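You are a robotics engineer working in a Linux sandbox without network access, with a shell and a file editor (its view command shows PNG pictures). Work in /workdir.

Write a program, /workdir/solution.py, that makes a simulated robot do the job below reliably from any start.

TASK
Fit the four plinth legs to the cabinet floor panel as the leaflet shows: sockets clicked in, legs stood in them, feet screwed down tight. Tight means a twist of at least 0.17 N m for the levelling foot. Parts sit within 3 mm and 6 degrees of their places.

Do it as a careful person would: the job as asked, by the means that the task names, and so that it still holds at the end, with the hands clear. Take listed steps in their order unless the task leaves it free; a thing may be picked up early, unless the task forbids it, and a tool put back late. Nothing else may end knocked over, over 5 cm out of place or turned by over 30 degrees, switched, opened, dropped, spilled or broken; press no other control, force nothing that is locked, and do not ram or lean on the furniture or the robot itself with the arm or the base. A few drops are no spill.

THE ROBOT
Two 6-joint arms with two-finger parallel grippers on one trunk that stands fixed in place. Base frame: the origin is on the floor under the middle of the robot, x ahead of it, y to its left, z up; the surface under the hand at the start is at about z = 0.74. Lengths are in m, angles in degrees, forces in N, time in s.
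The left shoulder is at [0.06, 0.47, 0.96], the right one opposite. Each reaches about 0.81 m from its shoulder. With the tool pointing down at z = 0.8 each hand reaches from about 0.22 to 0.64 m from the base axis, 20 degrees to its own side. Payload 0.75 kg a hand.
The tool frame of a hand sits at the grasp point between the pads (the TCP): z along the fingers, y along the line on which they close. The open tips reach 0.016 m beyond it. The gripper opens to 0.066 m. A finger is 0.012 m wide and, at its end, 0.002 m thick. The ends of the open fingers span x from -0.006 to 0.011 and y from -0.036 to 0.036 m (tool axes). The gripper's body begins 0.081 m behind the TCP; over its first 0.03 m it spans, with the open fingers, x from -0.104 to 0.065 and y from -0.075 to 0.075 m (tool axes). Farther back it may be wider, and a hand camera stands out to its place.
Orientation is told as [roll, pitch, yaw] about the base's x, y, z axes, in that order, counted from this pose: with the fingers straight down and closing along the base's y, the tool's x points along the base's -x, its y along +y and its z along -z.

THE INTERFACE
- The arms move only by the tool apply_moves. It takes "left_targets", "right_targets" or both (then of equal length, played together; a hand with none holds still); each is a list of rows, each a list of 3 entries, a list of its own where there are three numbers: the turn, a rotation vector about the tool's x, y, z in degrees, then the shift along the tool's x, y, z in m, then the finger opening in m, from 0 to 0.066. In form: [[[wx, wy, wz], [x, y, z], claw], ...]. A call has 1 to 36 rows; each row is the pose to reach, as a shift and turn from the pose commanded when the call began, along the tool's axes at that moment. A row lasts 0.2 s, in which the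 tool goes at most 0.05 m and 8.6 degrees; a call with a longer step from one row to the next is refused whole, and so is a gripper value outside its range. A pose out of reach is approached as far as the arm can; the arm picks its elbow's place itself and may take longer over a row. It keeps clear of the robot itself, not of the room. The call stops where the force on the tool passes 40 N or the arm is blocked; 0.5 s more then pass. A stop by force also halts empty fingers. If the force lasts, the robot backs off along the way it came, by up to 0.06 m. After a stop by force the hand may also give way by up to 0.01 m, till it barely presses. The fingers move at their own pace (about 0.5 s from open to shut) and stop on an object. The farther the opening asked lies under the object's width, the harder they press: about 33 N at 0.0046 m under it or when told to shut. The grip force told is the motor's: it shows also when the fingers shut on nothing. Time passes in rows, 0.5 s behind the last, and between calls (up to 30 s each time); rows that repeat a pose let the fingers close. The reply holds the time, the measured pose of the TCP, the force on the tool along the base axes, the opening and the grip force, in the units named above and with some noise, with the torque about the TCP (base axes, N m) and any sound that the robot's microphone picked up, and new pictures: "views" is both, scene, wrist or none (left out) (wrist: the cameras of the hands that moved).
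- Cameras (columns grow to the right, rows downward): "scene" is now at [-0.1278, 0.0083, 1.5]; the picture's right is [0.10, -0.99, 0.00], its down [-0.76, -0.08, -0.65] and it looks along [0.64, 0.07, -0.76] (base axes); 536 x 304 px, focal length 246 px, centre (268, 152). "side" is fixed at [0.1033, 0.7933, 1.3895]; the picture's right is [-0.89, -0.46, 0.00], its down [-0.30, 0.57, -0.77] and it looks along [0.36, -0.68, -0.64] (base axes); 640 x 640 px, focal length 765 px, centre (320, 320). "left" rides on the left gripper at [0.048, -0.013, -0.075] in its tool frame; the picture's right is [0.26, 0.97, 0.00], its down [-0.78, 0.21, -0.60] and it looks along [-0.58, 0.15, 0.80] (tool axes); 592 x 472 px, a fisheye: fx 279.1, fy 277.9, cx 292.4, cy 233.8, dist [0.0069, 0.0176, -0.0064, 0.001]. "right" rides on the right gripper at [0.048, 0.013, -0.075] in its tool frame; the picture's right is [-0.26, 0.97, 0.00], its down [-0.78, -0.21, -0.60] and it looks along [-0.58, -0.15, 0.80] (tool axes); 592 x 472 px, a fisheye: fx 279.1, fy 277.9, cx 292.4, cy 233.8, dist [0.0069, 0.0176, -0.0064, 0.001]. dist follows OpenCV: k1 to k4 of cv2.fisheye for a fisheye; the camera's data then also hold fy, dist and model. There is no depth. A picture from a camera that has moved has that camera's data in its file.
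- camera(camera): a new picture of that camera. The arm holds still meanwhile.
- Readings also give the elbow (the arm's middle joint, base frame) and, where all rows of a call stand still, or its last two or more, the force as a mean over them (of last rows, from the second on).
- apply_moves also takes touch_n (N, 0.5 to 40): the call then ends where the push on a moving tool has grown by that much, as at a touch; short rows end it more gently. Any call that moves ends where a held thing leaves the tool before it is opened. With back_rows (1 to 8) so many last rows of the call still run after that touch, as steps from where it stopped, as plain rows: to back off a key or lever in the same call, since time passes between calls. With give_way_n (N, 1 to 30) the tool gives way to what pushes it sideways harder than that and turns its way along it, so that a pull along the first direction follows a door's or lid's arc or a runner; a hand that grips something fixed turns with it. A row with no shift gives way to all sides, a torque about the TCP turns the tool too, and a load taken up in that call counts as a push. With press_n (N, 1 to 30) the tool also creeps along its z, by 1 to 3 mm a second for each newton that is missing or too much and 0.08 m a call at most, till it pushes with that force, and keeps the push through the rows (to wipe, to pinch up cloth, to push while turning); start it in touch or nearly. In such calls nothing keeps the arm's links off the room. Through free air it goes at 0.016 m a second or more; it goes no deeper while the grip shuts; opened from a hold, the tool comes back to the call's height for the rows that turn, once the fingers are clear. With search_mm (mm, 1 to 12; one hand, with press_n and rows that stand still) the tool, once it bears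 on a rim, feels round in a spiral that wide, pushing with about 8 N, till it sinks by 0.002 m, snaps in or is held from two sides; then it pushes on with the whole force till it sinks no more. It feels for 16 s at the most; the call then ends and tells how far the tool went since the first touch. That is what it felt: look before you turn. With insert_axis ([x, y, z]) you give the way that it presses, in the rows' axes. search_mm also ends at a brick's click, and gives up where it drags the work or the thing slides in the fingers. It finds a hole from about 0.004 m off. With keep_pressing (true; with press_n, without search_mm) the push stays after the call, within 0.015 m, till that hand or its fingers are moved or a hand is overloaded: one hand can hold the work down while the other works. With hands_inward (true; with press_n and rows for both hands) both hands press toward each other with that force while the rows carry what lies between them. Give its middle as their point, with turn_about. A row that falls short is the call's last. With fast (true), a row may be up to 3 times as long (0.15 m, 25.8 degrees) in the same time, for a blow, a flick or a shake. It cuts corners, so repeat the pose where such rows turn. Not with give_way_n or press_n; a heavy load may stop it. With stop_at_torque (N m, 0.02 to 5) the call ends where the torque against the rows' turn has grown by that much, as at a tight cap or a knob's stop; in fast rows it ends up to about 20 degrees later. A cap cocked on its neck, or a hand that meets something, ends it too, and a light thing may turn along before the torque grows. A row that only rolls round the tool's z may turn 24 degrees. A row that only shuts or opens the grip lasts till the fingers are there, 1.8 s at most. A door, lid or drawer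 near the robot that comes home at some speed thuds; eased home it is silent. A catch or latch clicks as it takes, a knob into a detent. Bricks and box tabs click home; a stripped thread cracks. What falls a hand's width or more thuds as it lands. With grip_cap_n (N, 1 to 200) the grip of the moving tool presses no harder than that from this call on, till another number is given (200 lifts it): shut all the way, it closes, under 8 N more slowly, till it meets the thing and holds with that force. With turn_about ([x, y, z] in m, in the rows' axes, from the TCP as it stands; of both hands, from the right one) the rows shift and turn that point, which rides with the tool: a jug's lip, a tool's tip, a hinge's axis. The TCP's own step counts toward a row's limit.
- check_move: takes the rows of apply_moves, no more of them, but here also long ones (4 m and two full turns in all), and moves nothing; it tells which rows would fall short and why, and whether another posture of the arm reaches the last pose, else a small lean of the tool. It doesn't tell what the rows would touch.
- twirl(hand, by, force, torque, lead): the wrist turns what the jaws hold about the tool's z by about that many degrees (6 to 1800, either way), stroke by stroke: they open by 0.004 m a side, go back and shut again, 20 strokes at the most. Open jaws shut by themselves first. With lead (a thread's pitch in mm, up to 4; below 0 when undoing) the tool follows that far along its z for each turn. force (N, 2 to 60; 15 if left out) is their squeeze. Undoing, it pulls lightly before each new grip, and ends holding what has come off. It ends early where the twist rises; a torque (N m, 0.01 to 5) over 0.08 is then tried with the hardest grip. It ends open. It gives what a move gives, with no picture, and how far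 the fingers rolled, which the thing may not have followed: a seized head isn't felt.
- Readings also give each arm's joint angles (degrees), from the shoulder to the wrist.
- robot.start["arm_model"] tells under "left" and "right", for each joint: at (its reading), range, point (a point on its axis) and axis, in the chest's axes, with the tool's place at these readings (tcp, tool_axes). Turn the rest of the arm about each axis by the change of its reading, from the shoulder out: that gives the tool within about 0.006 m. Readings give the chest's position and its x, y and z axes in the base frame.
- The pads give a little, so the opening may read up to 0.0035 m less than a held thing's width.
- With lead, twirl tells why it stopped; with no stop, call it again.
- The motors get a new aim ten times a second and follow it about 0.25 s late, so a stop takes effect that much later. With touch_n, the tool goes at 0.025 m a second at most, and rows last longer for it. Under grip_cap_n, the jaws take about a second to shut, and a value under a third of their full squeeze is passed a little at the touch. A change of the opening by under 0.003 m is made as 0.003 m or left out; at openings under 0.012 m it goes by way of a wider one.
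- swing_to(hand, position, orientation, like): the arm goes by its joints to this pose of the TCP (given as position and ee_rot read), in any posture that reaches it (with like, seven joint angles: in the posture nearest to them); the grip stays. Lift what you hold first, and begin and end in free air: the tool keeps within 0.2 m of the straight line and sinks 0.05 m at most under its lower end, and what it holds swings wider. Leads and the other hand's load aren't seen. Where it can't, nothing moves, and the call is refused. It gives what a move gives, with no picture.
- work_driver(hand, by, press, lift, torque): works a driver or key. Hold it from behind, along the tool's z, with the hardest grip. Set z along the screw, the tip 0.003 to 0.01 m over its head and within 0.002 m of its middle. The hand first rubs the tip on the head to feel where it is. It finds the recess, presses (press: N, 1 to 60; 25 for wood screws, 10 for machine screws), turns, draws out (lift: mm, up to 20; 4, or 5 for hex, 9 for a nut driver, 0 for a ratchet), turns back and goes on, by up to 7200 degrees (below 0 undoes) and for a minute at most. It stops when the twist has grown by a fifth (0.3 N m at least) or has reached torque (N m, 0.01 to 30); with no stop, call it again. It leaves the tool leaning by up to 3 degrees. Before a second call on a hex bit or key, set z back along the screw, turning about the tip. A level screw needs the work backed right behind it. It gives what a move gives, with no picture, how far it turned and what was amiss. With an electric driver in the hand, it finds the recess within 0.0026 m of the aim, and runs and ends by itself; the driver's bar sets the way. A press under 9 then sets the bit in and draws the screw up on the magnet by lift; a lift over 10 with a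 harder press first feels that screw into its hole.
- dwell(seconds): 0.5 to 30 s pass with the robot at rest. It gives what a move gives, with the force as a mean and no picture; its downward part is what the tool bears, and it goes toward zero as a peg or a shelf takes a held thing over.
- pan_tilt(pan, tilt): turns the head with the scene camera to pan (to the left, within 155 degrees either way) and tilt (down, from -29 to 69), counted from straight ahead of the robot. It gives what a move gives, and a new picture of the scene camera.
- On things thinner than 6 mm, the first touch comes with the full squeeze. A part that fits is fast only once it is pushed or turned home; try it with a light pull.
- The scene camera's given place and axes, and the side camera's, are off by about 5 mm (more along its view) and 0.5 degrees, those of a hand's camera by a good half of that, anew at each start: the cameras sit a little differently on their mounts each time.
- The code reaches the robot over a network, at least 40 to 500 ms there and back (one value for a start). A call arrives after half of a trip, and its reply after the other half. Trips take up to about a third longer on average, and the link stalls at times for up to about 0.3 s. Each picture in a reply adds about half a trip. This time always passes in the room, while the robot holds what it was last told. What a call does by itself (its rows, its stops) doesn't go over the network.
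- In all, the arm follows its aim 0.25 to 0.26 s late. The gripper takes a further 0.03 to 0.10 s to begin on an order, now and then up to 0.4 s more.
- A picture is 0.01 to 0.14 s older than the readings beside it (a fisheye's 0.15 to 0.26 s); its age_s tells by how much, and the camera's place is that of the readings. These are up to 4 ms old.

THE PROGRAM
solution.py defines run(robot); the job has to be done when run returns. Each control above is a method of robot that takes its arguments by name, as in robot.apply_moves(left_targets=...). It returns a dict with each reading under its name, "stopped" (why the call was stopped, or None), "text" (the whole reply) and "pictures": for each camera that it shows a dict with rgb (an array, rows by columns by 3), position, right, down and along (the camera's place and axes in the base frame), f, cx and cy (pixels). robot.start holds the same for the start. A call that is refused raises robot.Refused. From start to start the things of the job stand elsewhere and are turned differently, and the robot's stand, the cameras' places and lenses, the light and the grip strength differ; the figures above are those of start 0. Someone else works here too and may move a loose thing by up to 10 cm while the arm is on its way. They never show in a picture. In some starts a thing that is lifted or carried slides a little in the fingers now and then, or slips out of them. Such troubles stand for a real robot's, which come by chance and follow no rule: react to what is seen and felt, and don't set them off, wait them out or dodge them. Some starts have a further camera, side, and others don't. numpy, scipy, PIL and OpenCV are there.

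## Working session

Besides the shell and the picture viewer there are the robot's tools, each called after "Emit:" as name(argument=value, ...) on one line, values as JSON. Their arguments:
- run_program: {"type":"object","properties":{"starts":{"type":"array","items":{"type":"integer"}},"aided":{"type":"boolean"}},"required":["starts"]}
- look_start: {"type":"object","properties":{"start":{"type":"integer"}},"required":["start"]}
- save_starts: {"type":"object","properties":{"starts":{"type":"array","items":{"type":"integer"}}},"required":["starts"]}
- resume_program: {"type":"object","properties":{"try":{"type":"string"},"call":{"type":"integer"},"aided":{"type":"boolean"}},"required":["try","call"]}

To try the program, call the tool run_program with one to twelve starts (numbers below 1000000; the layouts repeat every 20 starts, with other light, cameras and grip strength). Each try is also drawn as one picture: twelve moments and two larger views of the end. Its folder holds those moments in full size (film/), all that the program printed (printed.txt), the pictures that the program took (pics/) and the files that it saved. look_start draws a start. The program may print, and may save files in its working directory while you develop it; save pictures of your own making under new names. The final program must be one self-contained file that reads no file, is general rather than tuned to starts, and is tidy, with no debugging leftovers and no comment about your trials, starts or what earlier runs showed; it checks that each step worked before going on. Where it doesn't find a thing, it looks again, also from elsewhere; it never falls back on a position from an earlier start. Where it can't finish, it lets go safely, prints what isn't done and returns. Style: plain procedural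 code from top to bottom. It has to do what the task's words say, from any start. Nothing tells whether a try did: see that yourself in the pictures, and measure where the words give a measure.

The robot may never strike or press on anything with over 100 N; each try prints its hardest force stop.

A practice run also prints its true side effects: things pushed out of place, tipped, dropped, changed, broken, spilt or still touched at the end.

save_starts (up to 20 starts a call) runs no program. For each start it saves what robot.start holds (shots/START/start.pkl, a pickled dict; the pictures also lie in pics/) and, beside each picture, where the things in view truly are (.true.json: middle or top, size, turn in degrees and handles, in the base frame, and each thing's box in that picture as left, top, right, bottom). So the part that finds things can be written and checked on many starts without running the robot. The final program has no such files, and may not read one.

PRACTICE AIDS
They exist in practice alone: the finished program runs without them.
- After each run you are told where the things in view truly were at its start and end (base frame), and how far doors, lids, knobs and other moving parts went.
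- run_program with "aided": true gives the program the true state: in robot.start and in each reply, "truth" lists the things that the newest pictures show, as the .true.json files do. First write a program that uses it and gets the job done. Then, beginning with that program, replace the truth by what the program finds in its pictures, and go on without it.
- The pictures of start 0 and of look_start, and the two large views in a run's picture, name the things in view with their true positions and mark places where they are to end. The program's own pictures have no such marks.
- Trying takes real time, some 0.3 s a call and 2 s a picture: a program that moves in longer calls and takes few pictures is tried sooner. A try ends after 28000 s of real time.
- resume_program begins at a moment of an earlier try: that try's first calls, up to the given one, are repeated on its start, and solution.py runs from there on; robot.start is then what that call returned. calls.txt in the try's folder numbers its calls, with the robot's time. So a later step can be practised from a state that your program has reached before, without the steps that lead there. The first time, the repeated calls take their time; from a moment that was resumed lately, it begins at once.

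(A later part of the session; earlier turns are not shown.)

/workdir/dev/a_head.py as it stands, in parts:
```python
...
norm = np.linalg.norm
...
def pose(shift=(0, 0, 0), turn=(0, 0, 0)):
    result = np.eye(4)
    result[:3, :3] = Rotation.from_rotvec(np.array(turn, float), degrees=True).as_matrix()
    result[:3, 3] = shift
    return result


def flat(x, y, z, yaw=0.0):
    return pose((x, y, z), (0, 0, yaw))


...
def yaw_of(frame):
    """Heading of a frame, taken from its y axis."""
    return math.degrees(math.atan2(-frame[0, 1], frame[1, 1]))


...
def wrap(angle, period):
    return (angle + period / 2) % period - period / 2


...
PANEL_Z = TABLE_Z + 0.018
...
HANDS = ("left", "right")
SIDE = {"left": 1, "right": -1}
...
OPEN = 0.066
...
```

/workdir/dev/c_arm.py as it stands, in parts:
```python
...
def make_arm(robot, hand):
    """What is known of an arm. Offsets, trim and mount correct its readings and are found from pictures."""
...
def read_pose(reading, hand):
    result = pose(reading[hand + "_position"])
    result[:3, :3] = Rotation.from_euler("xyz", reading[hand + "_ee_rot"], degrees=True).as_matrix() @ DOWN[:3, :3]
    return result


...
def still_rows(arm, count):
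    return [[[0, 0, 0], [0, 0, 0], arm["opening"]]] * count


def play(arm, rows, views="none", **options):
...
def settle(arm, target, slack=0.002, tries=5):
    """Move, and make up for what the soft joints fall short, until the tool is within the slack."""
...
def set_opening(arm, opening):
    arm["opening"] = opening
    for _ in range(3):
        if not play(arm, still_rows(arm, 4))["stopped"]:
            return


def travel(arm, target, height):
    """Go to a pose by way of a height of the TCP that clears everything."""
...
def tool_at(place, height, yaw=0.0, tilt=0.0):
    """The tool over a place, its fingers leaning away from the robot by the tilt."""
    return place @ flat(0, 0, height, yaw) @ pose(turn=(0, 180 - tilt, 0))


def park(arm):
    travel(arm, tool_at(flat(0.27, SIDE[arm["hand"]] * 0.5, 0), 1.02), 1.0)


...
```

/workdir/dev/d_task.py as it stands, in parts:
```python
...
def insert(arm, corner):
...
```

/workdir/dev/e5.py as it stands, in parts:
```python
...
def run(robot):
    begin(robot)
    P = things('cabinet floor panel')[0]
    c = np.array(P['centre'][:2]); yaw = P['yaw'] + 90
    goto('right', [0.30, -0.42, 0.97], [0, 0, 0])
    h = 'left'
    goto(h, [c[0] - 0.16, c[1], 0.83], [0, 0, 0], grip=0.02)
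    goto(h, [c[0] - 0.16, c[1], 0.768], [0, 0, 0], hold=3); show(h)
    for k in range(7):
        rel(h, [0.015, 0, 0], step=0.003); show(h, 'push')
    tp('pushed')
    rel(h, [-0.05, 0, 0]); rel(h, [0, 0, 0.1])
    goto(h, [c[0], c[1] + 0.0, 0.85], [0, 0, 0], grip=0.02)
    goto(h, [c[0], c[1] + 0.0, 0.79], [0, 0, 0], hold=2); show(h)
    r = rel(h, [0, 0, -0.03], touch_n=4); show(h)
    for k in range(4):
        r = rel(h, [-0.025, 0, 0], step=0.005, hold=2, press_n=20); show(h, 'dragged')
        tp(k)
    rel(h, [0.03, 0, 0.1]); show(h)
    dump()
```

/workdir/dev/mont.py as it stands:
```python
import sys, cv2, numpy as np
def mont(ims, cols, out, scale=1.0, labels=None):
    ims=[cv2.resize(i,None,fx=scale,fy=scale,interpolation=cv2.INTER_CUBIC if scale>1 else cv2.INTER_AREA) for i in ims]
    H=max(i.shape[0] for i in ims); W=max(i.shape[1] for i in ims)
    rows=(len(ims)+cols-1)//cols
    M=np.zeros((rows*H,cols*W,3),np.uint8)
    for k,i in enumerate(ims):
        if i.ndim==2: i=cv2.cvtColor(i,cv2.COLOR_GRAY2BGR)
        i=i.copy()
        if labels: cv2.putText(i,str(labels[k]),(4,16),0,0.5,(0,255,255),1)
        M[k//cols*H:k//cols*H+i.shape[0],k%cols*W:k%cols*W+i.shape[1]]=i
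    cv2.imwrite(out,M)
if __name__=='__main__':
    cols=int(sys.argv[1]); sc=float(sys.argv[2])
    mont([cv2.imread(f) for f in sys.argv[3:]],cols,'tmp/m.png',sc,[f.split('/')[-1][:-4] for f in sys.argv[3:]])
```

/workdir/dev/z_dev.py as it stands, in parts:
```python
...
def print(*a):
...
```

```bash
cd /workdir; python3 - <<'E'
import sys,cv2,os,pickle
sys.path.insert(0,'dev')
from mont import mont
run='012_start13'
L=pickle.load(open(f'runs/{run}/log.pkl','rb'))
numbers = sorted({int(f.split('_')[0]) for f in os.listdir(f'runs/{run}/pics') if f.endswith('.png')})
index = dict(zip([i for i, l in enumerate(L) if l[2].get('pictures')], numbers))
ims=[cv2.imread(f'runs/{run}/pics/{index[i]:03d}_left.png') for i in (654,656,670,674)]
mont(ims,2,'tmp/m.png',1.1,[654,656,670,674])
E
```

```text
Traceback (most recent call last):
  File "<stdin>", line 8, in <module>
KeyError: 670
```

View /workdir/tmp/m.png

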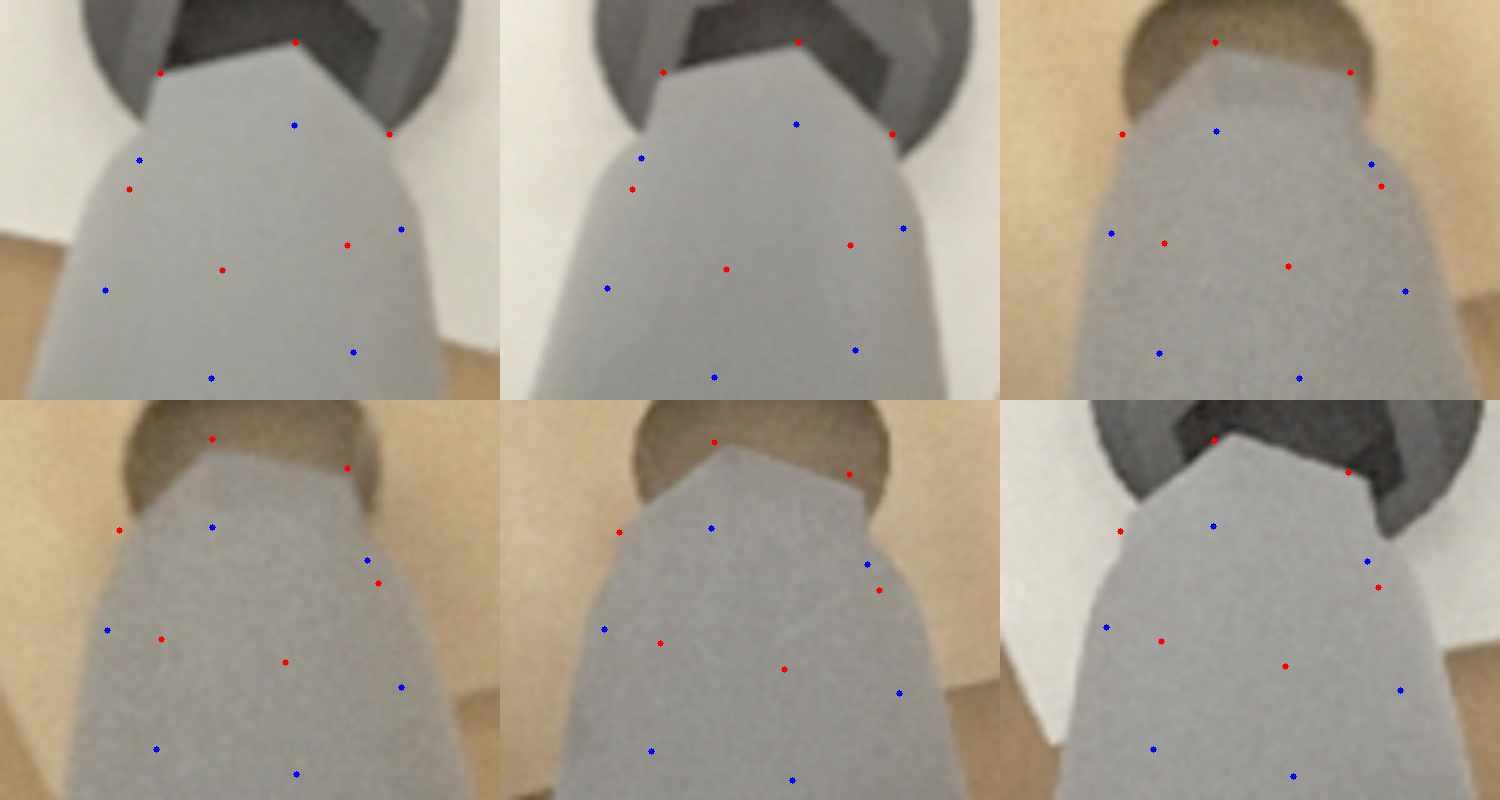

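```bash
cd /workdir; cat > dev/pics.py <<'E'
"""python3 dev/pics.py RUN SCALE CALL... : montage of the pictures at (or just before) these calls"""
import sys,cv2,os,pickle
sys.path.insert(0,'/workdir/dev')
from mont import mont
run=sys.argv[1]
L=pickle.load(open(f'/workdir/runs/{run}/log.pkl','rb'))
numbers = sorted({int(f.split('_')[0]) for f in os.listdir(f'/workdir/runs/{run}/pics') if f.endswith('.png')})
index = dict(zip([i for i, l in enumerate(L) if l[2].get('pictures')], numbers))
calls=[max(i for i in index if i<=int(c)) for c in sys.argv[3:]]
ims=[cv2.imread(f'/workdir/runs/{run}/pics/{index[i]:03d}_{list(L[i][2]["pictures"])[0]}.png') for i in calls]
mont(ims,1 if len(ims)==1 else 2 if len(ims)<=4 else 3,'/workdir/tmp/m.png',float(sys.argv[2]),calls)
E
python3 dev/pics.py 012_start13 1.1 654 656 669 674
```

```text
(no output)
```

View /workdir/tmp/m.png

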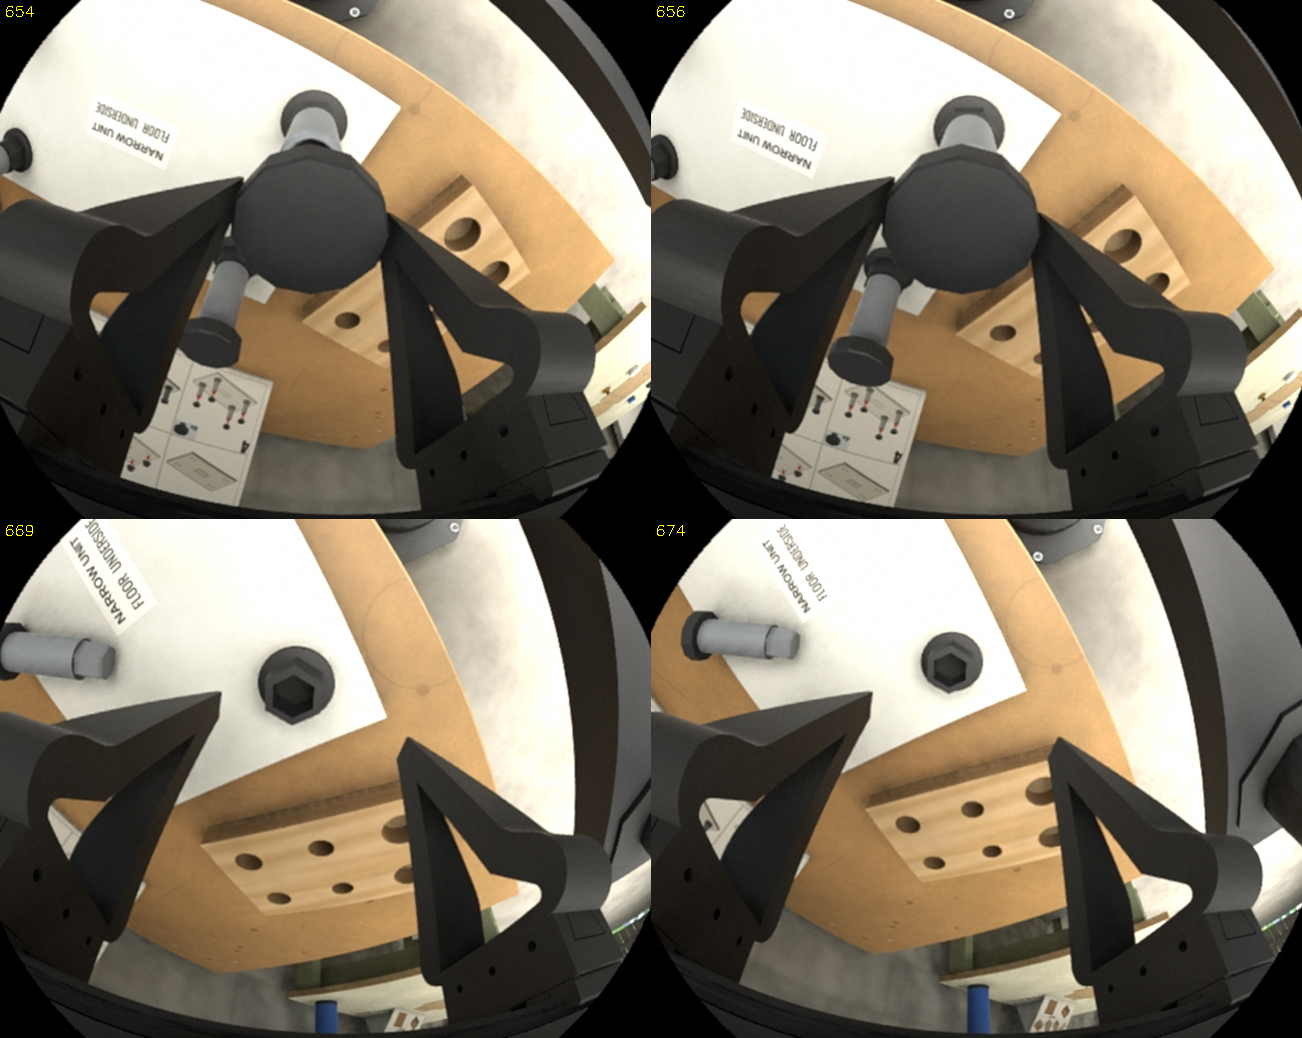

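```bash
cd /workdir; cat > solution.py <<'E'
import numpy as np
def run(robot):
    h = "left"
    out=[]
    def go(tag,o,n,d=(0,0,0),**kw):
        d=np.array(d)/1000
        r = robot.apply_moves(**{h+"_targets":[[[0,0,0],(d*min(1,(k+1)/max(1,n-2))).tolist(),o] for k in range(n)]}, views="none", **kw)
        out.append(f"{tag} {[round(v*1e3,1) for v in r[h+'_position']]} {r[h+'_force']} {r[h+'_moment']} {r[h+'_ee_rot']} {r[h+'_grip_width']}")
        if r.get("heard") or r["stopped"]:
            print(len(out), r["time"], r.get("heard"), r["stopped"])
            print("\n".join(out[-4:]))
            raise StopIteration
        return r
    try:
        go("open",0.066,4)
        go("up",0.066,4,(0,0,-35))
        go("shut",0.0,4)
        go("p",0.0,14,press_n=6)
        print(out[-1])
        for i in range(40):
            go("p2",0.0,7,press_n=2)
            go("p8",0.0,8,press_n=8)
        print("top press: no event", "\n".join(out[-2:]))
        for i in range(12):
            for d in ((2,0,0),(0,2,0),(-2,0,0),(0,-2,0)):
                go("d",0.0,8,d,press_n=6)
        print("top drag: no event", "\n".join(out[-4:]))
    except StopIteration: pass
E
```

```text
(no output)
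```

Emit:
resume_program(try="012_start13", call=664, aided=false)

```text
start 13: the program ran to its end; ended at 1126 s after 11 calls; force stops 1, the hardest at 118 N; side effects: none; picture: runs/022_start13/film.png
truly, at the start (base frame, m): cabinet floor panel middle [0.542, 0.037, 0.749], turned -93.0 degrees; plinth leg middle [0.562, 0.406, 0.796], turned -105.0 degrees; plinth leg middle [0.589, -0.25, 0.796], turned -78.0 degrees; plinth leg middle [0.541, 0.327, 0.796], turned -105.0 degrees; plinth leg middle [0.606, -0.33, 0.796], turned -78.0 degrees; leg socket middle [0.398, 0.45, 0.776], turned -105.0 degrees; levelling foot middle [0.48, 0.428, 0.764], turned -105.0 degrees; leg socket middle [0.423, -0.286, 0.776], turned -78.0 degrees; levelling foot middle [0.506, -0.268, 0.764], turned -78.0 degrees; leg socket middle [0.377, 0.371, 0.776], turned -105.0 degrees; levelling foot middle [0.459, 0.349, 0.764], turned -105.0 degrees; leg socket middle [0.44, -0.366, 0.776], turned -78.0 degrees; levelling foot middle [0.523, -0.348, 0.764], turned -78.0 degrees; parts rack middle [0.47, 0.389, 0.754], turned -105.0 degrees; parts rack middle [0.514, -0.308, 0.754], turned -78.0 degrees
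truly, at the end (base frame, m): cabinet floor panel middle [0.421, 0.027, 0.749], turned -94.0 degrees; plinth leg middle [0.35, 0.187, 0.816], turned -94.0 degrees; plinth leg middle [0.493, -0.133, 0.816], turned -94.0 degrees; plinth leg middle [0.509, 0.127, 0.794], turned 92.0 degrees; plinth leg middle [0.329, -0.122, 0.816], turned -94.0 degrees; leg socket middle [0.514, 0.176, 0.767], turned -94.0 degrees; levelling foot middle [0.35, 0.187, 0.874], turned -94.0 degrees; leg socket middle [0.329, -0.122, 0.767], turned -94.0 degrees; levelling foot middle [0.493, -0.133, 0.865], turned -64.0 degrees; leg socket middle [0.35, 0.187, 0.767], turned -94.0 degrees; levelling foot middle [0.505, 0.079, 0.786], turned 94.0 degrees; leg socket middle [0.492, -0.134, 0.767], turned -94.0 degrees; levelling foot middle [0.519, -0.35, 0.764], turned -77.0 degrees; parts rack middle [0.461, 0.39, 0.754], turned -105.0 degrees; parts rack middle [0.51, -0.31, 0.754], turned -77.0 degrees
p [348.5, 188.9, 908.0] [0.5, 1.0, 6.6] [0.01, 0.01, -0.02] [1.2, -0.2, 7.2] 0.0
11 1125.7 None stopped in row 4 (left hand): the force on the tool passed its limit at 118 N (the readings are from after the stop); the commanded pose is now the measured one
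p8 [348.7, 188.9, 907.9] [-1.4, -0.7, 7.6] [-0.03, 0.03, 0.04] [1.2, -0.2, 7.1] 0.0
p2 [347.6, 190.1, 907.8] [-1.2, -0.5, 2.9] [0.01, 0.04, 0.01] [1.5, 0.0, 7.1] 0.0
p8 [348.6, 188.9, 907.9] [-0.4, 0.8, 8.3] [-0.04, 0.01, -0.01] [1.2, -0.3, 7.1] 0.0
p2 [347.4, 188.0, 910.0] [0.1, -0.4, 0.6] [-0.04, 0.03, 0.01] [1.2, -0.1, 7.1] 0.0
```

```bash
cd /workdir; cat > solution.py <<'E'
import numpy as np
def run(robot):
    h = "left"
    out=[]
    def go(tag,o,n,d=(0,0,0),views="none",**kw):
        d=np.array(d)/1000
        r = robot.apply_moves(**{h+"_targets":[[[0,0,0],(d*min(1,(k+1)/max(1,n-2))).tolist(),o] for k in range(n)]}, views=views, **kw)
        out.append(f"{tag} {[round(v*1e3,1) for v in r[h+'_position']]} {r[h+'_force']} {r[h+'_moment']} {r[h+'_ee_rot']} {r[h+'_grip_width']}")
        if r.get("heard") or r["stopped"]:
            print(len(out), r["time"], r.get("heard"), r["stopped"])
            print("\n".join(out[-4:]))
            raise StopIteration
        return r
    try:
        go("open",0.066,4)
        go("up",0.066,4,(0,0,-40))
        go("aside",0.0,6,(0,-90,0))
        go("down",0.0,10,(0,0,150))
        go("p",0.0,14,press_n=6)
        print(out[-1])
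        for i in range(50):
            go("p2",0.0,7,press_n=2)
            go("p8",0.0,8,press_n=8)
        print("panel press: no event", "\n".join(out[-2:]))
    except StopIteration: pass
E
```

```text
(no output)
```

Emit:
resume_program(try="012_start13", call=664, aided=false)

```text
start 13: the program ran to its end; ended at 1111 s after 4 calls; force stops 1, the hardest at 51 N; side effects: cl foot0 is still touched; cl foot1 does not stay where it was left; cl leg2 does not stay where it was left; cl foot0 does not stay where it was left; cl foot2 does not stay where it was left; cl leg1 does not stay where it was left; picture: runs/023_start13/film.png
truly, at the start (base frame, m): cabinet floor panel middle [0.542, 0.037, 0.749], turned -93.0 degrees; plinth leg middle [0.562, 0.406, 0.796], turned -105.0 degrees; plinth leg middle [0.589, -0.25, 0.796], turned -78.0 degrees; plinth leg middle [0.541, 0.327, 0.796], turned -105.0 degrees; plinth leg middle [0.606, -0.33, 0.796], turned -78.0 degrees; leg socket middle [0.398, 0.45, 0.776], turned -105.0 degrees; levelling foot middle [0.48, 0.428, 0.764], turned -105.0 degrees; leg socket middle [0.423, -0.286, 0.776], turned -78.0 degrees; levelling foot middle [0.506, -0.268, 0.764], turned -78.0 degrees; leg socket middle [0.377, 0.371, 0.776], turned -105.0 degrees; levelling foot middle [0.459, 0.349, 0.764], turned -105.0 degrees; leg socket middle [0.44, -0.366, 0.776], turned -78.0 degrees; levelling foot middle [0.523, -0.348, 0.764], turned -78.0 degrees; parts rack middle [0.47, 0.389, 0.754], turned -105.0 degrees; parts rack middle [0.514, -0.308, 0.754], turned -78.0 degrees
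truly, at the end (base frame, m): cabinet floor panel middle [0.419, 0.028, 0.749], turned -93.0 degrees; plinth leg middle [0.346, 0.185, 0.816], turned -93.0 degrees; plinth leg middle [0.492, -0.131, 0.816], turned -92.0 degrees; plinth leg middle [0.509, 0.178, 0.816], turned -92.0 degrees; plinth leg middle [0.328, -0.122, 0.816], turned -91.0 degrees; leg socket middle [0.509, 0.178, 0.767], turned -93.0 degrees; levelling foot middle [0.347, 0.183, 0.874], turned -92.0 degrees; leg socket middle [0.328, -0.122, 0.767], turned -93.0 degrees; levelling foot middle [0.492, -0.131, 0.865], turned -62.0 degrees; leg socket middle [0.345, 0.187, 0.767], turned -93.0 degrees; levelling foot middle [0.509, 0.178, 0.865], turned -92.0 degrees; leg socket middle [0.492, -0.131, 0.767], turned -93.0 degrees; levelling foot middle [0.519, -0.35, 0.764], turned -77.0 degrees; parts rack middle [0.461, 0.39, 0.754], turned -105.0 degrees; parts rack middle [0.51, -0.31, 0.754], turned -77.0 degrees
4 1110.8 None stopped in row 10 (left hand): the force on the tool passed its limit at 51 N (the readings are from after the stop); the commanded pose is now the measured one
open [346.7, 190.8, 892.5] [0.0, 1.3, 0.7] [-0.03, -0.04, -0.01] [1.6, 0.1, 7.2] 0.0659
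up [344.7, 193.0, 921.4] [0.3, 0.2, -1.9] [0.0, -0.05, 0.01] [3.1, 1.2, 7.4] 0.0659
aside [355.6, 105.4, 925.5] [-2.5, 3.4, -1.5] [0.01, -0.02, -0.04] [2.3, 0.3, 6.9] 0.0
down [361.0, 95.9, 820.4] [0.8, -0.2, 2.8] [0.2, 0.06, -0.01] [0.0, -1.5, 6.9] 0.0
```

```bash
cd /workdir; cat > solution.py <<'E'
import numpy as np
def run(robot):
    h = "left"
    out=[]
    def go(tag,o,n,d=(0,0,0),views="none",**kw):
        d=np.array(d)/1000
        r = robot.apply_moves(**{h+"_targets":[[[0,0,0],(d*min(1,(k+1)/max(1,n-2))).tolist(),o] for k in range(n)]}, views=views, **kw)
        out.append(f"{tag} {[round(v*1e3,1) for v in r[h+'_position']]} {r[h+'_force']} {r[h+'_moment']} {r[h+'_ee_rot']} {r[h+'_grip_width']}")
        if r.get("heard") or r["stopped"]:
            print(len(out), r["time"], r.get("heard"), r["stopped"])
            print("\n".join(out[-4:]))
            raise StopIteration
        return r
    try:
        if robot.start["left_grip_width"]>0.045:
            r=robot.twirl(hand=h,by=140,lead=3,torque=0.33); print(r.get("heard"), r["stopped"], r["left_ee_rot"])
            go("shut",0.0,5)
        for i in range(50):
            go("p8",0.0,8,press_n=8)
            go("p2",0.0,7,press_n=2)
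        print("no event", "\n".join(out[-2:]))
    except StopIteration: pass
E
grep -n "take leg\|gap -2[0-9]\|gap -1[5-9]" runs/012_start13/trace.txt | cut -c1-100
```

```text
128: 265 L take leg -1 (1, 1) [0.0 -20.0 0.0]
138: 289 L   gap -22.68 <6.3 -1.1 0.3 yaw -0.4 lean 3.4>
149: 310 R take leg 1 (1, -1) [0.0 -20.0 0.0]
157: 335 R   gap -22.60 <0.5 0.5 0.4 yaw 0.1 lean 0.3>
168: 353 L take leg 1 (-1, 1) [0.0 -20.0 0.0]
178: 375 L   gap -23.24 <-0.5 -1.0 -0.2 yaw 1.3 lean 0.8>
189: 396 R take leg -1 (-1, -1) [0.0 -20.0 0.0]
197: 420 R   gap -22.86 <0.3 0.2 0.1 yaw 0.0 lean 0.2>
```

Emit:
resume_program(try="012_start13", call=664, aided=false)

```text
start 13: the program ran to its end; ended at 1121 s after 6 calls; force stops 1, the hardest at 65 N; side effects: cl leg2 on the floor; cl foot2 on the floor; cl foot0 is still touched; picture: runs/024_start13/film.png
truly, at the start (base frame, m): cabinet floor panel middle [0.542, 0.037, 0.749], turned -93.0 degrees; plinth leg middle [0.562, 0.406, 0.796], turned -105.0 degrees; plinth leg middle [0.589, -0.25, 0.796], turned -78.0 degrees; plinth leg middle [0.541, 0.327, 0.796], turned -105.0 degrees; plinth leg middle [0.606, -0.33, 0.796], turned -78.0 degrees; leg socket middle [0.398, 0.45, 0.776], turned -105.0 degrees; levelling foot middle [0.48, 0.428, 0.764], turned -105.0 degrees; leg socket middle [0.423, -0.286, 0.776], turned -78.0 degrees; levelling foot middle [0.506, -0.268, 0.764], turned -78.0 degrees; leg socket middle [0.377, 0.371, 0.776], turned -105.0 degrees; levelling foot middle [0.459, 0.349, 0.764], turned -105.0 degrees; leg socket middle [0.44, -0.366, 0.776], turned -78.0 degrees; levelling foot middle [0.523, -0.348, 0.764], turned -78.0 degrees; parts rack middle [0.47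, 0.389, 0.754], turned -105.0 degrees; parts rack middle [0.514, -0.308, 0.754], turned -78.0 degrees
truly, at the end (base frame, m): cabinet floor panel middle [0.42, 0.003, 0.749], turned -94.0 degrees; plinth leg middle [0.346, 0.163, 0.819], turned -94.0 degrees; plinth leg middle [0.451, -0.118, 0.794], turned -151.0 degrees; plinth leg middle [0.321, -0.037, 0.778], turned -37.0 degrees; plinth leg middle [0.333, -0.145, 0.826], turned -94.0 degrees; leg socket middle [0.514, 0.152, 0.767], turned -94.0 degrees; levelling foot middle [0.34, 0.16, 0.876], turned 133.0 degrees; leg socket middle [0.327, -0.145, 0.767], turned -94.0 degrees; levelling foot middle [0.424, -0.077, 0.788], turned -159.0 degrees; leg socket middle [0.351, 0.164, 0.767], turned -94.0 degrees; levelling foot middle [0.289, -0.074, 0.784], turned -37.0 degrees; leg socket middle [0.49, -0.158, 0.767], turned -94.0 degrees; levelling foot middle [0.519, -0.35, 0.764], turned -77.0 degrees; parts rack middle [0.461, 0.39, 0.754], turned -105.0 degrees; parts rack middle [0.51, -0.31, 0.754], turned -77.0 degrees
None None [-1.2, 0.9, -133.0]
5 1121.3 thud, thud stopped in row 7 (left hand): the force on the tool passed its limit at 65 N (the readings are from after the stop); the commanded pose is now the measured one
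p8 [347.4, 190.3, 891.8] [-3.1, 0.7, 8.7] [0.09, 0.13, -0.01] [-1.2, 0.9, -133.0] 0.0502
p2 [347.3, 190.5, 891.8] [-1.3, 0.7, 2.7] [-0.02, -0.03, -0.01] [-1.2, 0.9, -133.0] 0.0502
p8 [347.4, 190.4, 891.8] [-1.8, 0.8, 8.7] [0.09, 0.12, -0.01] [-1.2, 0.9, -133.0] 0.0502
p2 [353.3, 194.0, 894.5] [1.0, 0.7, 0.8] [-0.02, -0.04, 0.0] [-0.8, 1.1, -131.9] 0.0
```

```bash
cd /workdir; cat > solution.py <<'E'
import numpy as np
def run(robot):
    h = "left"
    out=[]
    def go(tag,o,n,d=(0,0,0),views="none",**kw):
        d=np.array(d)/1000
        r = robot.apply_moves(**{h+"_targets":[[[0,0,0],(d*min(1,(k+1)/max(1,n-2))).tolist(),o] for k in range(n)]}, views=views, **kw)
        out.append(f"{tag} {[round(v*1e3,1) for v in r[h+'_position']]} {r[h+'_force']} {r[h+'_moment']} {r[h+'_ee_rot']} {r[h+'_grip_width']}")
        if r.get("heard") or r["stopped"]:
            print(len(out), r["time"], r.get("heard"), r["stopped"])
            print("\n".join(out[-4:]))
            raise StopIteration
        return r
    try:
        go("drag",0.0,14,(-25,0,0),press_n=7)
        print(out[-1])
        go("rest",0.0,6,(3,0,0),press_n=7)
        print(out[-1])
        for i in range(50):
            go("p8",0.0,8,press_n=8)
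            go("p2",0.0,7,press_n=2)
        print("no event", "\n".join(out[-2:]))
    except StopIteration: pass
E
```

```text
(no output)
```

Emit:
resume_program(try="012_start13", call=664, aided=false)

```text
start 13: the program ran to its end; ended at 1319 s after 102 calls; force stops 0; side effects: cl foot0 is still touched; picture: runs/025_start13/film.png
truly, at the start (base frame, m): cabinet floor panel middle [0.542, 0.037, 0.749], turned -93.0 degrees; plinth leg middle [0.562, 0.406, 0.796], turned -105.0 degrees; plinth leg middle [0.589, -0.25, 0.796], turned -78.0 degrees; plinth leg middle [0.541, 0.327, 0.796], turned -105.0 degrees; plinth leg middle [0.606, -0.33, 0.796], turned -78.0 degrees; leg socket middle [0.398, 0.45, 0.776], turned -105.0 degrees; levelling foot middle [0.48, 0.428, 0.764], turned -105.0 degrees; leg socket middle [0.423, -0.286, 0.776], turned -78.0 degrees; levelling foot middle [0.506, -0.268, 0.764], turned -78.0 degrees; leg socket middle [0.377, 0.371, 0.776], turned -105.0 degrees; levelling foot middle [0.459, 0.349, 0.764], turned -105.0 degrees; leg socket middle [0.44, -0.366, 0.776], turned -78.0 degrees; levelling foot middle [0.523, -0.348, 0.764], turned -78.0 degrees; parts rack middle [0.47, 0.389, 0.754], turned -105.0 degrees; parts rack middle [0.514, -0.308, 0.754], turned -78.0 degrees
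truly, at the end (base frame, m): cabinet floor panel middle [0.423, 0.028, 0.749], turned -94.0 degrees; plinth leg middle [0.354, 0.189, 0.816], turned -94.0 degrees; plinth leg middle [0.493, -0.133, 0.816], turned -94.0 degrees; plinth leg middle [0.516, 0.177, 0.816], turned -93.0 degrees; plinth leg middle [0.329, -0.12, 0.816], turned -92.0 degrees; leg socket middle [0.516, 0.177, 0.767], turned -94.0 degrees; levelling foot middle [0.357, 0.188, 0.874], turned -94.0 degrees; leg socket middle [0.329, -0.12, 0.767], turned -94.0 degrees; levelling foot middle [0.493, -0.133, 0.865], turned -64.0 degrees; leg socket middle [0.352, 0.189, 0.767], turned -94.0 degrees; levelling foot middle [0.516, 0.177, 0.865], turned -93.0 degrees; leg socket middle [0.493, -0.133, 0.767], turned -94.0 degrees; levelling foot middle [0.519, -0.35, 0.764], turned -77.0 degrees; parts rack middle [0.461, 0.39, 0.754], turned -105.0 degrees; parts rack middle [0.51, -0.31, 0.754], turned -77.0 degrees
drag [356.0, 189.7, 896.4] [-11.1, 5.7, 8.7] [0.22, 0.1, -0.02] [2.2, 1.3, 5.7] 0.0499
rest [356.2, 189.8, 896.4] [-8.6, 2.8, 9.2] [0.27, 0.18, -0.06] [2.2, 1.3, 5.7] 0.0499
no event p8 [359.3, 191.2, 896.0] [-7.6, 2.8, 8.1] [0.14, 0.11, -0.01] [2.1, 1.1, 6.1] 0.0499
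p2 [359.2, 191.3, 896.1] [-6.7, 1.0, 2.3] [0.01, 0.09, -0.08] [2.1, 1.1, 6.1] 0.0499
```

```bash
cd /workdir; python3 - <<'E'
s=open('solution.py').read()
s=s.replace('''        go("rest",0.0,6,(3,0,0),press_n=7)
''','''        for k in range(4):
            f=np.array(go("rest",0.0,6,press_n=7)["left_force"])
            go("rest",0.0,6,(-f[0]*1.2-0.5,f[1]*1.2,0),press_n=7)
''').replace("(-25,0,0)","(-32,0,0)")
open('solution.py','w').write(s)
E
```

```text
(no output)
```

Emit:
resume_program(try="012_start13", call=664, aided=false)

```text
start 13: the program ran to its end; ended at 1226 s after 59 calls; force stops 1, the hardest at 40 N; side effects: cl foot0 is still touched; picture: runs/026_start13/film.png
truly, at the start (base frame, m): cabinet floor panel middle [0.542, 0.037, 0.749], turned -93.0 degrees; plinth leg middle [0.562, 0.406, 0.796], turned -105.0 degrees; plinth leg middle [0.589, -0.25, 0.796], turned -78.0 degrees; plinth leg middle [0.541, 0.327, 0.796], turned -105.0 degrees; plinth leg middle [0.606, -0.33, 0.796], turned -78.0 degrees; leg socket middle [0.398, 0.45, 0.776], turned -105.0 degrees; levelling foot middle [0.48, 0.428, 0.764], turned -105.0 degrees; leg socket middle [0.423, -0.286, 0.776], turned -78.0 degrees; levelling foot middle [0.506, -0.268, 0.764], turned -78.0 degrees; leg socket middle [0.377, 0.371, 0.776], turned -105.0 degrees; levelling foot middle [0.459, 0.349, 0.764], turned -105.0 degrees; leg socket middle [0.44, -0.366, 0.776], turned -78.0 degrees; levelling foot middle [0.523, -0.348, 0.764], turned -78.0 degrees; parts rack middle [0.47, 0.389, 0.754], turned -105.0 degrees; parts rack middle [0.514, -0.308, 0.754], turned -78.0 degrees
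truly, at the end (base frame, m): cabinet floor panel middle [0.425, 0.023, 0.749], turned -95.0 degrees; plinth leg middle [0.358, 0.186, 0.82], turned -94.0 degrees; plinth leg middle [0.493, -0.138, 0.816], turned -95.0 degrees; plinth leg middle [0.52, 0.17, 0.816], turned -95.0 degrees; plinth leg middle [0.33, -0.124, 0.816], turned -95.0 degrees; leg socket middle [0.52, 0.17, 0.767], turned -95.0 degrees; levelling foot middle [0.358, 0.187, 0.878], turned -92.0 degrees; leg socket middle [0.33, -0.124, 0.767], turned -95.0 degrees; levelling foot middle [0.493, -0.138, 0.865], turned -65.0 degrees; leg socket middle [0.357, 0.185, 0.767], turned -95.0 degrees; levelling foot middle [0.52, 0.17, 0.865], turned -95.0 degrees; leg socket middle [0.493, -0.138, 0.767], turned -95.0 degrees; levelling foot middle [0.519, -0.35, 0.764], turned -77.0 degrees; parts rack middle [0.461, 0.39, 0.754], turned -105.0 degrees; parts rack middle [0.51, -0.31, 0.754], turned -77.0 degrees
drag [362.4, 190.1, 896.4] [-11.4, 5.3, 9.1] [0.24, 0.11, -0.05] [2.2, 1.3, 5.7] 0.0499
rest [363.0, 192.3, 896.0] [-1.1, -0.8, 7.8] [0.06, 0.13, -0.08] [1.3, 0.3, 6.4] 0.0499
59 1225.9 None stopped in row 4 (left hand): the force on the tool passed its limit at 40 N (the readings are from after the stop); the commanded pose is now the measured one
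p8 [363.0, 192.2, 895.9] [-1.8, 0.0, 8.1] [0.1, 0.03, -0.07] [1.3, 0.1, 6.5] 0.0499
p2 [362.8, 192.3, 896.0] [-0.4, -1.7, 0.9] [-0.08, -0.04, 0.0] [1.4, 0.2, 6.5] 0.0499
p8 [363.0, 192.2, 895.9] [-0.7, 0.9, 8.8] [0.1, 0.07, -0.04] [1.3, 0.1, 6.5] 0.0499
p2 [362.2, 190.5, 897.1] [0.6, -0.9, -0.8] [0.04, 0.05, 0.02] [1.1, 0.2, 6.8] 0.0502
```

```bash
cd /workdir; cat dev/a_head.py dev/b_vision.py dev/c_arm.py | grep -v '# DEV' > solution.py; cat >> solution.py <<'E'

def run(robot):
    h="left"
    arm={"robot":robot,"hand":h,"model":robot.start.get("arm_model"),"reading":robot.start,"opening":OPEN,"held":None}
    global tool_pose
    tool_pose=lambda a: read_pose(a["reading"],h)
    home=tool_pose(arm)
    set_opening(arm,OPEN)
    n=0; turned=0; out=[]
    for rep in range(8):
        for by in (140,)*7+((-140,)*6 if rep==0 else (-140,)*7):
            t=home@pose((0,0,0.004+turned/360*0.003),(0,0,-35 if by>0 else 100))
            settle(arm,t,0.001,4)
            r=arm["reading"]=robot.twirl(hand=h,by=by,lead=3 if by>0 else -3,torque=0.33)
            turned+=by; n+=1
            out.append(f"{by} {r['left_position']} {r['left_force']} {r['left_grip_width']} {r['stopped']}")
            if r.get("heard"):
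                print(n,r.get("heard")); print("\n".join(out[-3:])); return
            set_opening(arm,OPEN)
    print("no event",n); print("\n".join(out[-9:-5]))
E
```

```text
(no output)
```

Emit:
resume_program(try="012_start13", call=664, aided=false)

```text
start 13: the program ran to its end; ended at 1176 s after 19 calls; force stops 0; side effects: cl leg0 on the floor; cl foot0 on the floor; cl leg2 on the floor; cl foot2 on the floor; picture: runs/027_start13/film.png
truly, at the start (base frame, m): cabinet floor panel middle [0.542, 0.037, 0.749], turned -93.0 degrees; plinth leg middle [0.562, 0.406, 0.796], turned -105.0 degrees; plinth leg middle [0.589, -0.25, 0.796], turned -78.0 degrees; plinth leg middle [0.541, 0.327, 0.796], turned -105.0 degrees; plinth leg middle [0.606, -0.33, 0.796], turned -78.0 degrees; leg socket middle [0.398, 0.45, 0.776], turned -105.0 degrees; levelling foot middle [0.48, 0.428, 0.764], turned -105.0 degrees; leg socket middle [0.423, -0.286, 0.776], turned -78.0 degrees; levelling foot middle [0.506, -0.268, 0.764], turned -78.0 degrees; leg socket middle [0.377, 0.371, 0.776], turned -105.0 degrees; levelling foot middle [0.459, 0.349, 0.764], turned -105.0 degrees; leg socket middle [0.44, -0.366, 0.776], turned -78.0 degrees; levelling foot middle [0.523, -0.348, 0.764], turned -78.0 degrees; parts rack middle [0.47, 0.389, 0.754], turned -105.0 degrees; parts rack middle [0.514, -0.308, 0.754], turned -78.0 degrees
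truly, at the end (base frame, m): cabinet floor panel middle [0.453, 0.005, 0.763], turned -102.0 degrees; plinth leg middle [0.134, 0.337, 0.02], turned -99.0 degrees; plinth leg middle [0.502, -0.159, 0.84], turned -102.0 degrees; plinth leg middle [0.052, -0.346, 0.02], turned 89.0 degrees; plinth leg middle [0.341, -0.127, 0.836], turned -102.0 degrees; leg socket middle [0.564, 0.141, 0.775], turned -101.0 degrees; levelling foot middle [0.084, 0.32, 0.025], turned 64.0 degrees; leg socket middle [0.342, -0.129, 0.787], turned -102.0 degrees; levelling foot middle [0.501, -0.157, 0.889], turned -71.0 degrees; leg socket middle [0.404, 0.174, 0.771], turned -101.0 degrees; levelling foot middle [0.093, -0.32, 0.025], turned 88.0 degrees; leg socket middle [0.502, -0.162, 0.791], turned -101.0 degrees; levelling foot middle [0.519, -0.351, 0.764], turned -77.0 degrees; parts rack middle [0.461, 0.39, 0.754], turned -105.0 degrees; parts rack middle [0.51, -0.313, 0.754], turned -78.0 degrees
4 thud, thud, thud, thud
140 [0.3491, 0.1893, 0.8916] [0.3, 0.2, 0.0] 0.0643 None
140 [0.3488, 0.1913, 0.8891] [-1.3, 0.6, -0.3] 0.0646 None
140 [0.3483, 0.1897, 0.8883] [0.8, 0.0, -0.1] 0.0 the grip shut on nothing
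```

```bash
cd /workdir; cat > solution.py <<'E'
import numpy as np
from scipy.spatial.transform import Rotation as R
def run(robot):
    h = "left" if robot.start["left_grip_width"] < 0.06 else "right"
    still=[[[0,0,0],[0,0,0],0.0]]
    ax=(R.from_euler("xyz",robot.start[h+"_ee_rot"],degrees=True).as_matrix()@np.diag([-1,1,-1])).T@(0,0,-1)
    out=[]
    for i in range(60):
        for f,n in ((1+i%3*0.5,9),(7,7)):
            r = robot.apply_moves(**{h+"_targets":still*n}, press_n=f, insert_axis=ax.round(3).tolist(), views="none")
            out.append(f"{f} {[round(v*1e3,1) for v in r[h+'_position']]} {r[h+'_force']} {r[h+'_moment']} {r[h+'_ee_rot']} {r[h+'_grip_width']}")
            if r.get("heard") or r["stopped"]:
                print(i,f,r["time"], r.get("heard"), r["stopped"])
                print("\n".join(out[-3:]))
                return
    print("no event", out[-2:])
E
grep -h "find panel" runs/011_start13/printed.txt runs/011_start13/trace.txt 2>/dev/null| tail -2 | cut -c1-100; grep -c twirl runs/01[01]_start*/calls.txt runs/009*/calls.txt; grep -n "snap" runs/012_start13/trace.txt | cut -c1-30
```

```text
 316 R  find panel <429.4 29.1 yaw -3.3> 136 0.99 1 trim [0.3 -0.2 1.0] 
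 320 R  find panel <429.9 29.2 yaw -3.3> 130 1.00 1 trim [0.3 -0.3 0.8] 
runs/010_start13/calls.txt:4
runs/010_start3/calls.txt:6
runs/011_start13/calls.txt:0
runs/011_start3/calls.txt:41
runs/009_start3/calls.txt:6
43:  75 L    move 10 [0.0 0.0 
64: 117 R    move 10 [0.0 0.0 
96: 204 L    move 10 [0.0 0.0 
118: 248 R    move 10 [0.0 0.0
```

Emit:
resume_program(try="012_start13", call=375, aided=false)

```text
start 13: the program ran to its end; ended at 541 s after 3 calls; force stops 1, the hardest at 52 N; side effects: cl leg0 is still touched; picture: runs/028_start13/film.png
truly, at the start (base frame, m): cabinet floor panel middle [0.542, 0.037, 0.749], turned -93.0 degrees; plinth leg middle [0.562, 0.406, 0.796], turned -105.0 degrees; plinth leg middle [0.589, -0.25, 0.796], turned -78.0 degrees; plinth leg middle [0.541, 0.327, 0.796], turned -105.0 degrees; plinth leg middle [0.606, -0.33, 0.796], turned -78.0 degrees; leg socket middle [0.398, 0.45, 0.776], turned -105.0 degrees; levelling foot middle [0.48, 0.428, 0.764], turned -105.0 degrees; leg socket middle [0.423, -0.286, 0.776], turned -78.0 degrees; levelling foot middle [0.506, -0.268, 0.764], turned -78.0 degrees; leg socket middle [0.377, 0.371, 0.776], turned -105.0 degrees; levelling foot middle [0.459, 0.349, 0.764], turned -105.0 degrees; leg socket middle [0.44, -0.366, 0.776], turned -78.0 degrees; levelling foot middle [0.523, -0.348, 0.764], turned -78.0 degrees; parts rack middle [0.47, 0.389, 0.754], turned -105.0 degrees; parts rack middle [0.514, -0.308, 0.754], turned -78.0 degrees
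truly, at the end (base frame, m): cabinet floor panel middle [0.434, 0.024, 0.749], turned -96.0 degrees; plinth leg middle [0.341, 0.185, 0.857], turned -95.0 degrees; plinth leg middle [0.501, -0.137, 0.816], turned -96.0 degrees; plinth leg middle [0.546, 0.1, 0.777], turned -52.0 degrees; plinth leg middle [0.605, -0.331, 0.796], turned -78.0 degrees; leg socket middle [0.531, 0.17, 0.767], turned -95.0 degrees; levelling foot middle [0.476, 0.429, 0.764], turned -105.0 degrees; leg socket middle [0.338, -0.122, 0.767], turned -96.0 degrees; levelling foot middle [0.505, -0.269, 0.764], turned -78.0 degrees; leg socket middle [0.368, 0.186, 0.767], turned -95.0 degrees; levelling foot middle [0.455, 0.35, 0.764], turned -105.0 degrees; leg socket middle [0.501, -0.138, 0.767], turned -96.0 degrees; levelling foot middle [0.522, -0.349, 0.764], turned -78.0 degrees; parts rack middle [0.465, 0.389, 0.754], turned -105.0 degrees; parts rack middle [0.513, -0.309, 0.754], turned -78.0 degrees
1 1.5 541.0 thud, thud stopped in row 9 (left hand): the force on the tool passed its limit at 52 N (the readings are from after the stop); the commanded pose is now the measured one
1.0 [350.4, 189.4, 847.5] [-0.9, -0.3, 2.3] [0.11, 0.1, 0.0] [2.1, -19.1, -6.8] 0.0326
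7 [350.8, 189.2, 847.6] [-1.9, 2.4, 6.7] [0.11, -0.01, 0.02] [2.0, -19.5, -6.8] 0.0326
1.5 [349.9, 187.4, 849.4] [-0.1, 0.4, -0.6] [-0.04, 0.02, -0.05] [1.8, -19.4, -6.9] 0.0326
```

Emit:
resume_program(try="012_start13", call=75, aided=false)

```text
start 13: the program ran to its end; ended at 235 s after 55 calls; force stops 1, the hardest at 123 N; side effects: cl socket2 is still touched; picture: runs/029_start13/film.png
truly, at the start (base frame, m): cabinet floor panel middle [0.542, 0.037, 0.749], turned -93.0 degrees; plinth leg middle [0.562, 0.406, 0.796], turned -105.0 degrees; plinth leg middle [0.589, -0.25, 0.796], turned -78.0 degrees; plinth leg middle [0.541, 0.327, 0.796], turned -105.0 degrees; plinth leg middle [0.606, -0.33, 0.796], turned -78.0 degrees; leg socket middle [0.398, 0.45, 0.776], turned -105.0 degrees; levelling foot middle [0.48, 0.428, 0.764], turned -105.0 degrees; leg socket middle [0.423, -0.286, 0.776], turned -78.0 degrees; levelling foot middle [0.506, -0.268, 0.764], turned -78.0 degrees; leg socket middle [0.377, 0.371, 0.776], turned -105.0 degrees; levelling foot middle [0.459, 0.349, 0.764], turned -105.0 degrees; leg socket middle [0.44, -0.366, 0.776], turned -78.0 degrees; levelling foot middle [0.523, -0.348, 0.764], turned -78.0 degrees; parts rack middle [0.47, 0.389, 0.754], turned -105.0 degrees; parts rack middle [0.514, -0.308, 0.754], turned -78.0 degrees
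truly, at the end (base frame, m): cabinet floor panel middle [0.524, 0.033, 0.749], turned -94.0 degrees; plinth leg middle [0.562, 0.406, 0.796], turned -105.0 degrees; plinth leg middle [0.589, -0.25, 0.796], turned -78.0 degrees; plinth leg middle [0.541, 0.327, 0.796], turned -105.0 degrees; plinth leg middle [0.606, -0.33, 0.796], turned -78.0 degrees; leg socket middle [0.398, 0.45, 0.776], turned -105.0 degrees; levelling foot middle [0.48, 0.428, 0.764], turned -105.0 degrees; leg socket middle [0.423, -0.286, 0.776], turned -78.0 degrees; levelling foot middle [0.506, -0.268, 0.764], turned -78.0 degrees; leg socket middle [0.453, 0.194, 0.767], turned -94.0 degrees; levelling foot middle [0.459, 0.349, 0.764], turned -105.0 degrees; leg socket middle [0.44, -0.366, 0.776], turned -78.0 degrees; levelling foot middle [0.523, -0.348, 0.764], turned -78.0 degrees; parts rack middle [0.47, 0.389, 0.754], turned -105.0 degrees; leaflet middle [0.846, 0.102, 0.873], turned -92.0 degrees; parts rack middle [0.514, -0.308, 0.754], turned -78.0 degrees
27 1.0 234.8 None stopped in row 9 (left hand): the force on the tool passed its limit at 123 N (the readings are from after the stop); the commanded pose is now the measured one
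2.0 [468.6, 198.2, 779.6] [-0.6, 1.5, 2.6] [0.28, 0.01, 0.04] [0.7, -1.2, -8.6] 0.0358
7 [468.7, 198.2, 779.5] [-4.3, 2.4, 9.7] [0.42, 0.2, 0.02] [0.7, -1.2, -8.6] 0.0358
1.0 [458.4, 195.4, 779.1] [-1.1, -0.6, -4.0] [0.15, -0.27, -0.07] [0.9, 0.3, -8.6] 0.0358
```

```bash
cd /workdir; cat dev/a_head.py dev/b_vision.py dev/c_arm.py | grep -v '# DEV' > tmp/base.py; cat > tmp/probe.py <<'E'

def run(robot):
    t=[x for x in robot.start["truth"] if "panel" in x["name"]][0]
    lf=[x["yaw"] for x in robot.start["truth"] if "leaflet" in x["name"]]
    panel=flat(*t["centre"][:2],PANEL_Z,wrap(t["yaw"]+90,180))
    arms=[make_arm(robot,h) for h in HANDS]
    for a in arms: park(a)
    res=[]
    for arm in arms:
        h=arm["hand"]
        arm["opening"]=0.0
        spot=tool_at(panel@flat(-0.075,SIDE[h]*0.125,0),0.04)
        travel(arm,spot,0.96)
        play(arm,still_rows(arm,14),press_n=5)
        play(arm,still_rows(arm,10),press_n=5)
        ev=[]; fs=[]
        for i in range(24):
            d=-0.011 if i%2==0 else 0.011
            p0=np.array(arm["reading"][h+"_position"])
            r=play(arm,[[[0,0,0],[0.001*math.sin(k/36*2*math.pi*(1+i%3)),0,d*k/36],0.0] for k in range(1,37)])
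            fs.append(r[h+"_force"][2])
            if r["stopped"] or r.get("heard") or norm(np.array(r[h+"_position"])-p0)>0.006:
                ev.append((i,(r["stopped"] or "")[:80],r.get("heard"))); break
        res.append((h,ev,fs[:2],fs[-2:]))
        park(arm)
    print("yaw",round(yaw_of(panel)),lf,res)
E
cat tmp/base.py tmp/probe.py > solution.py
```

```text
(no output)
```

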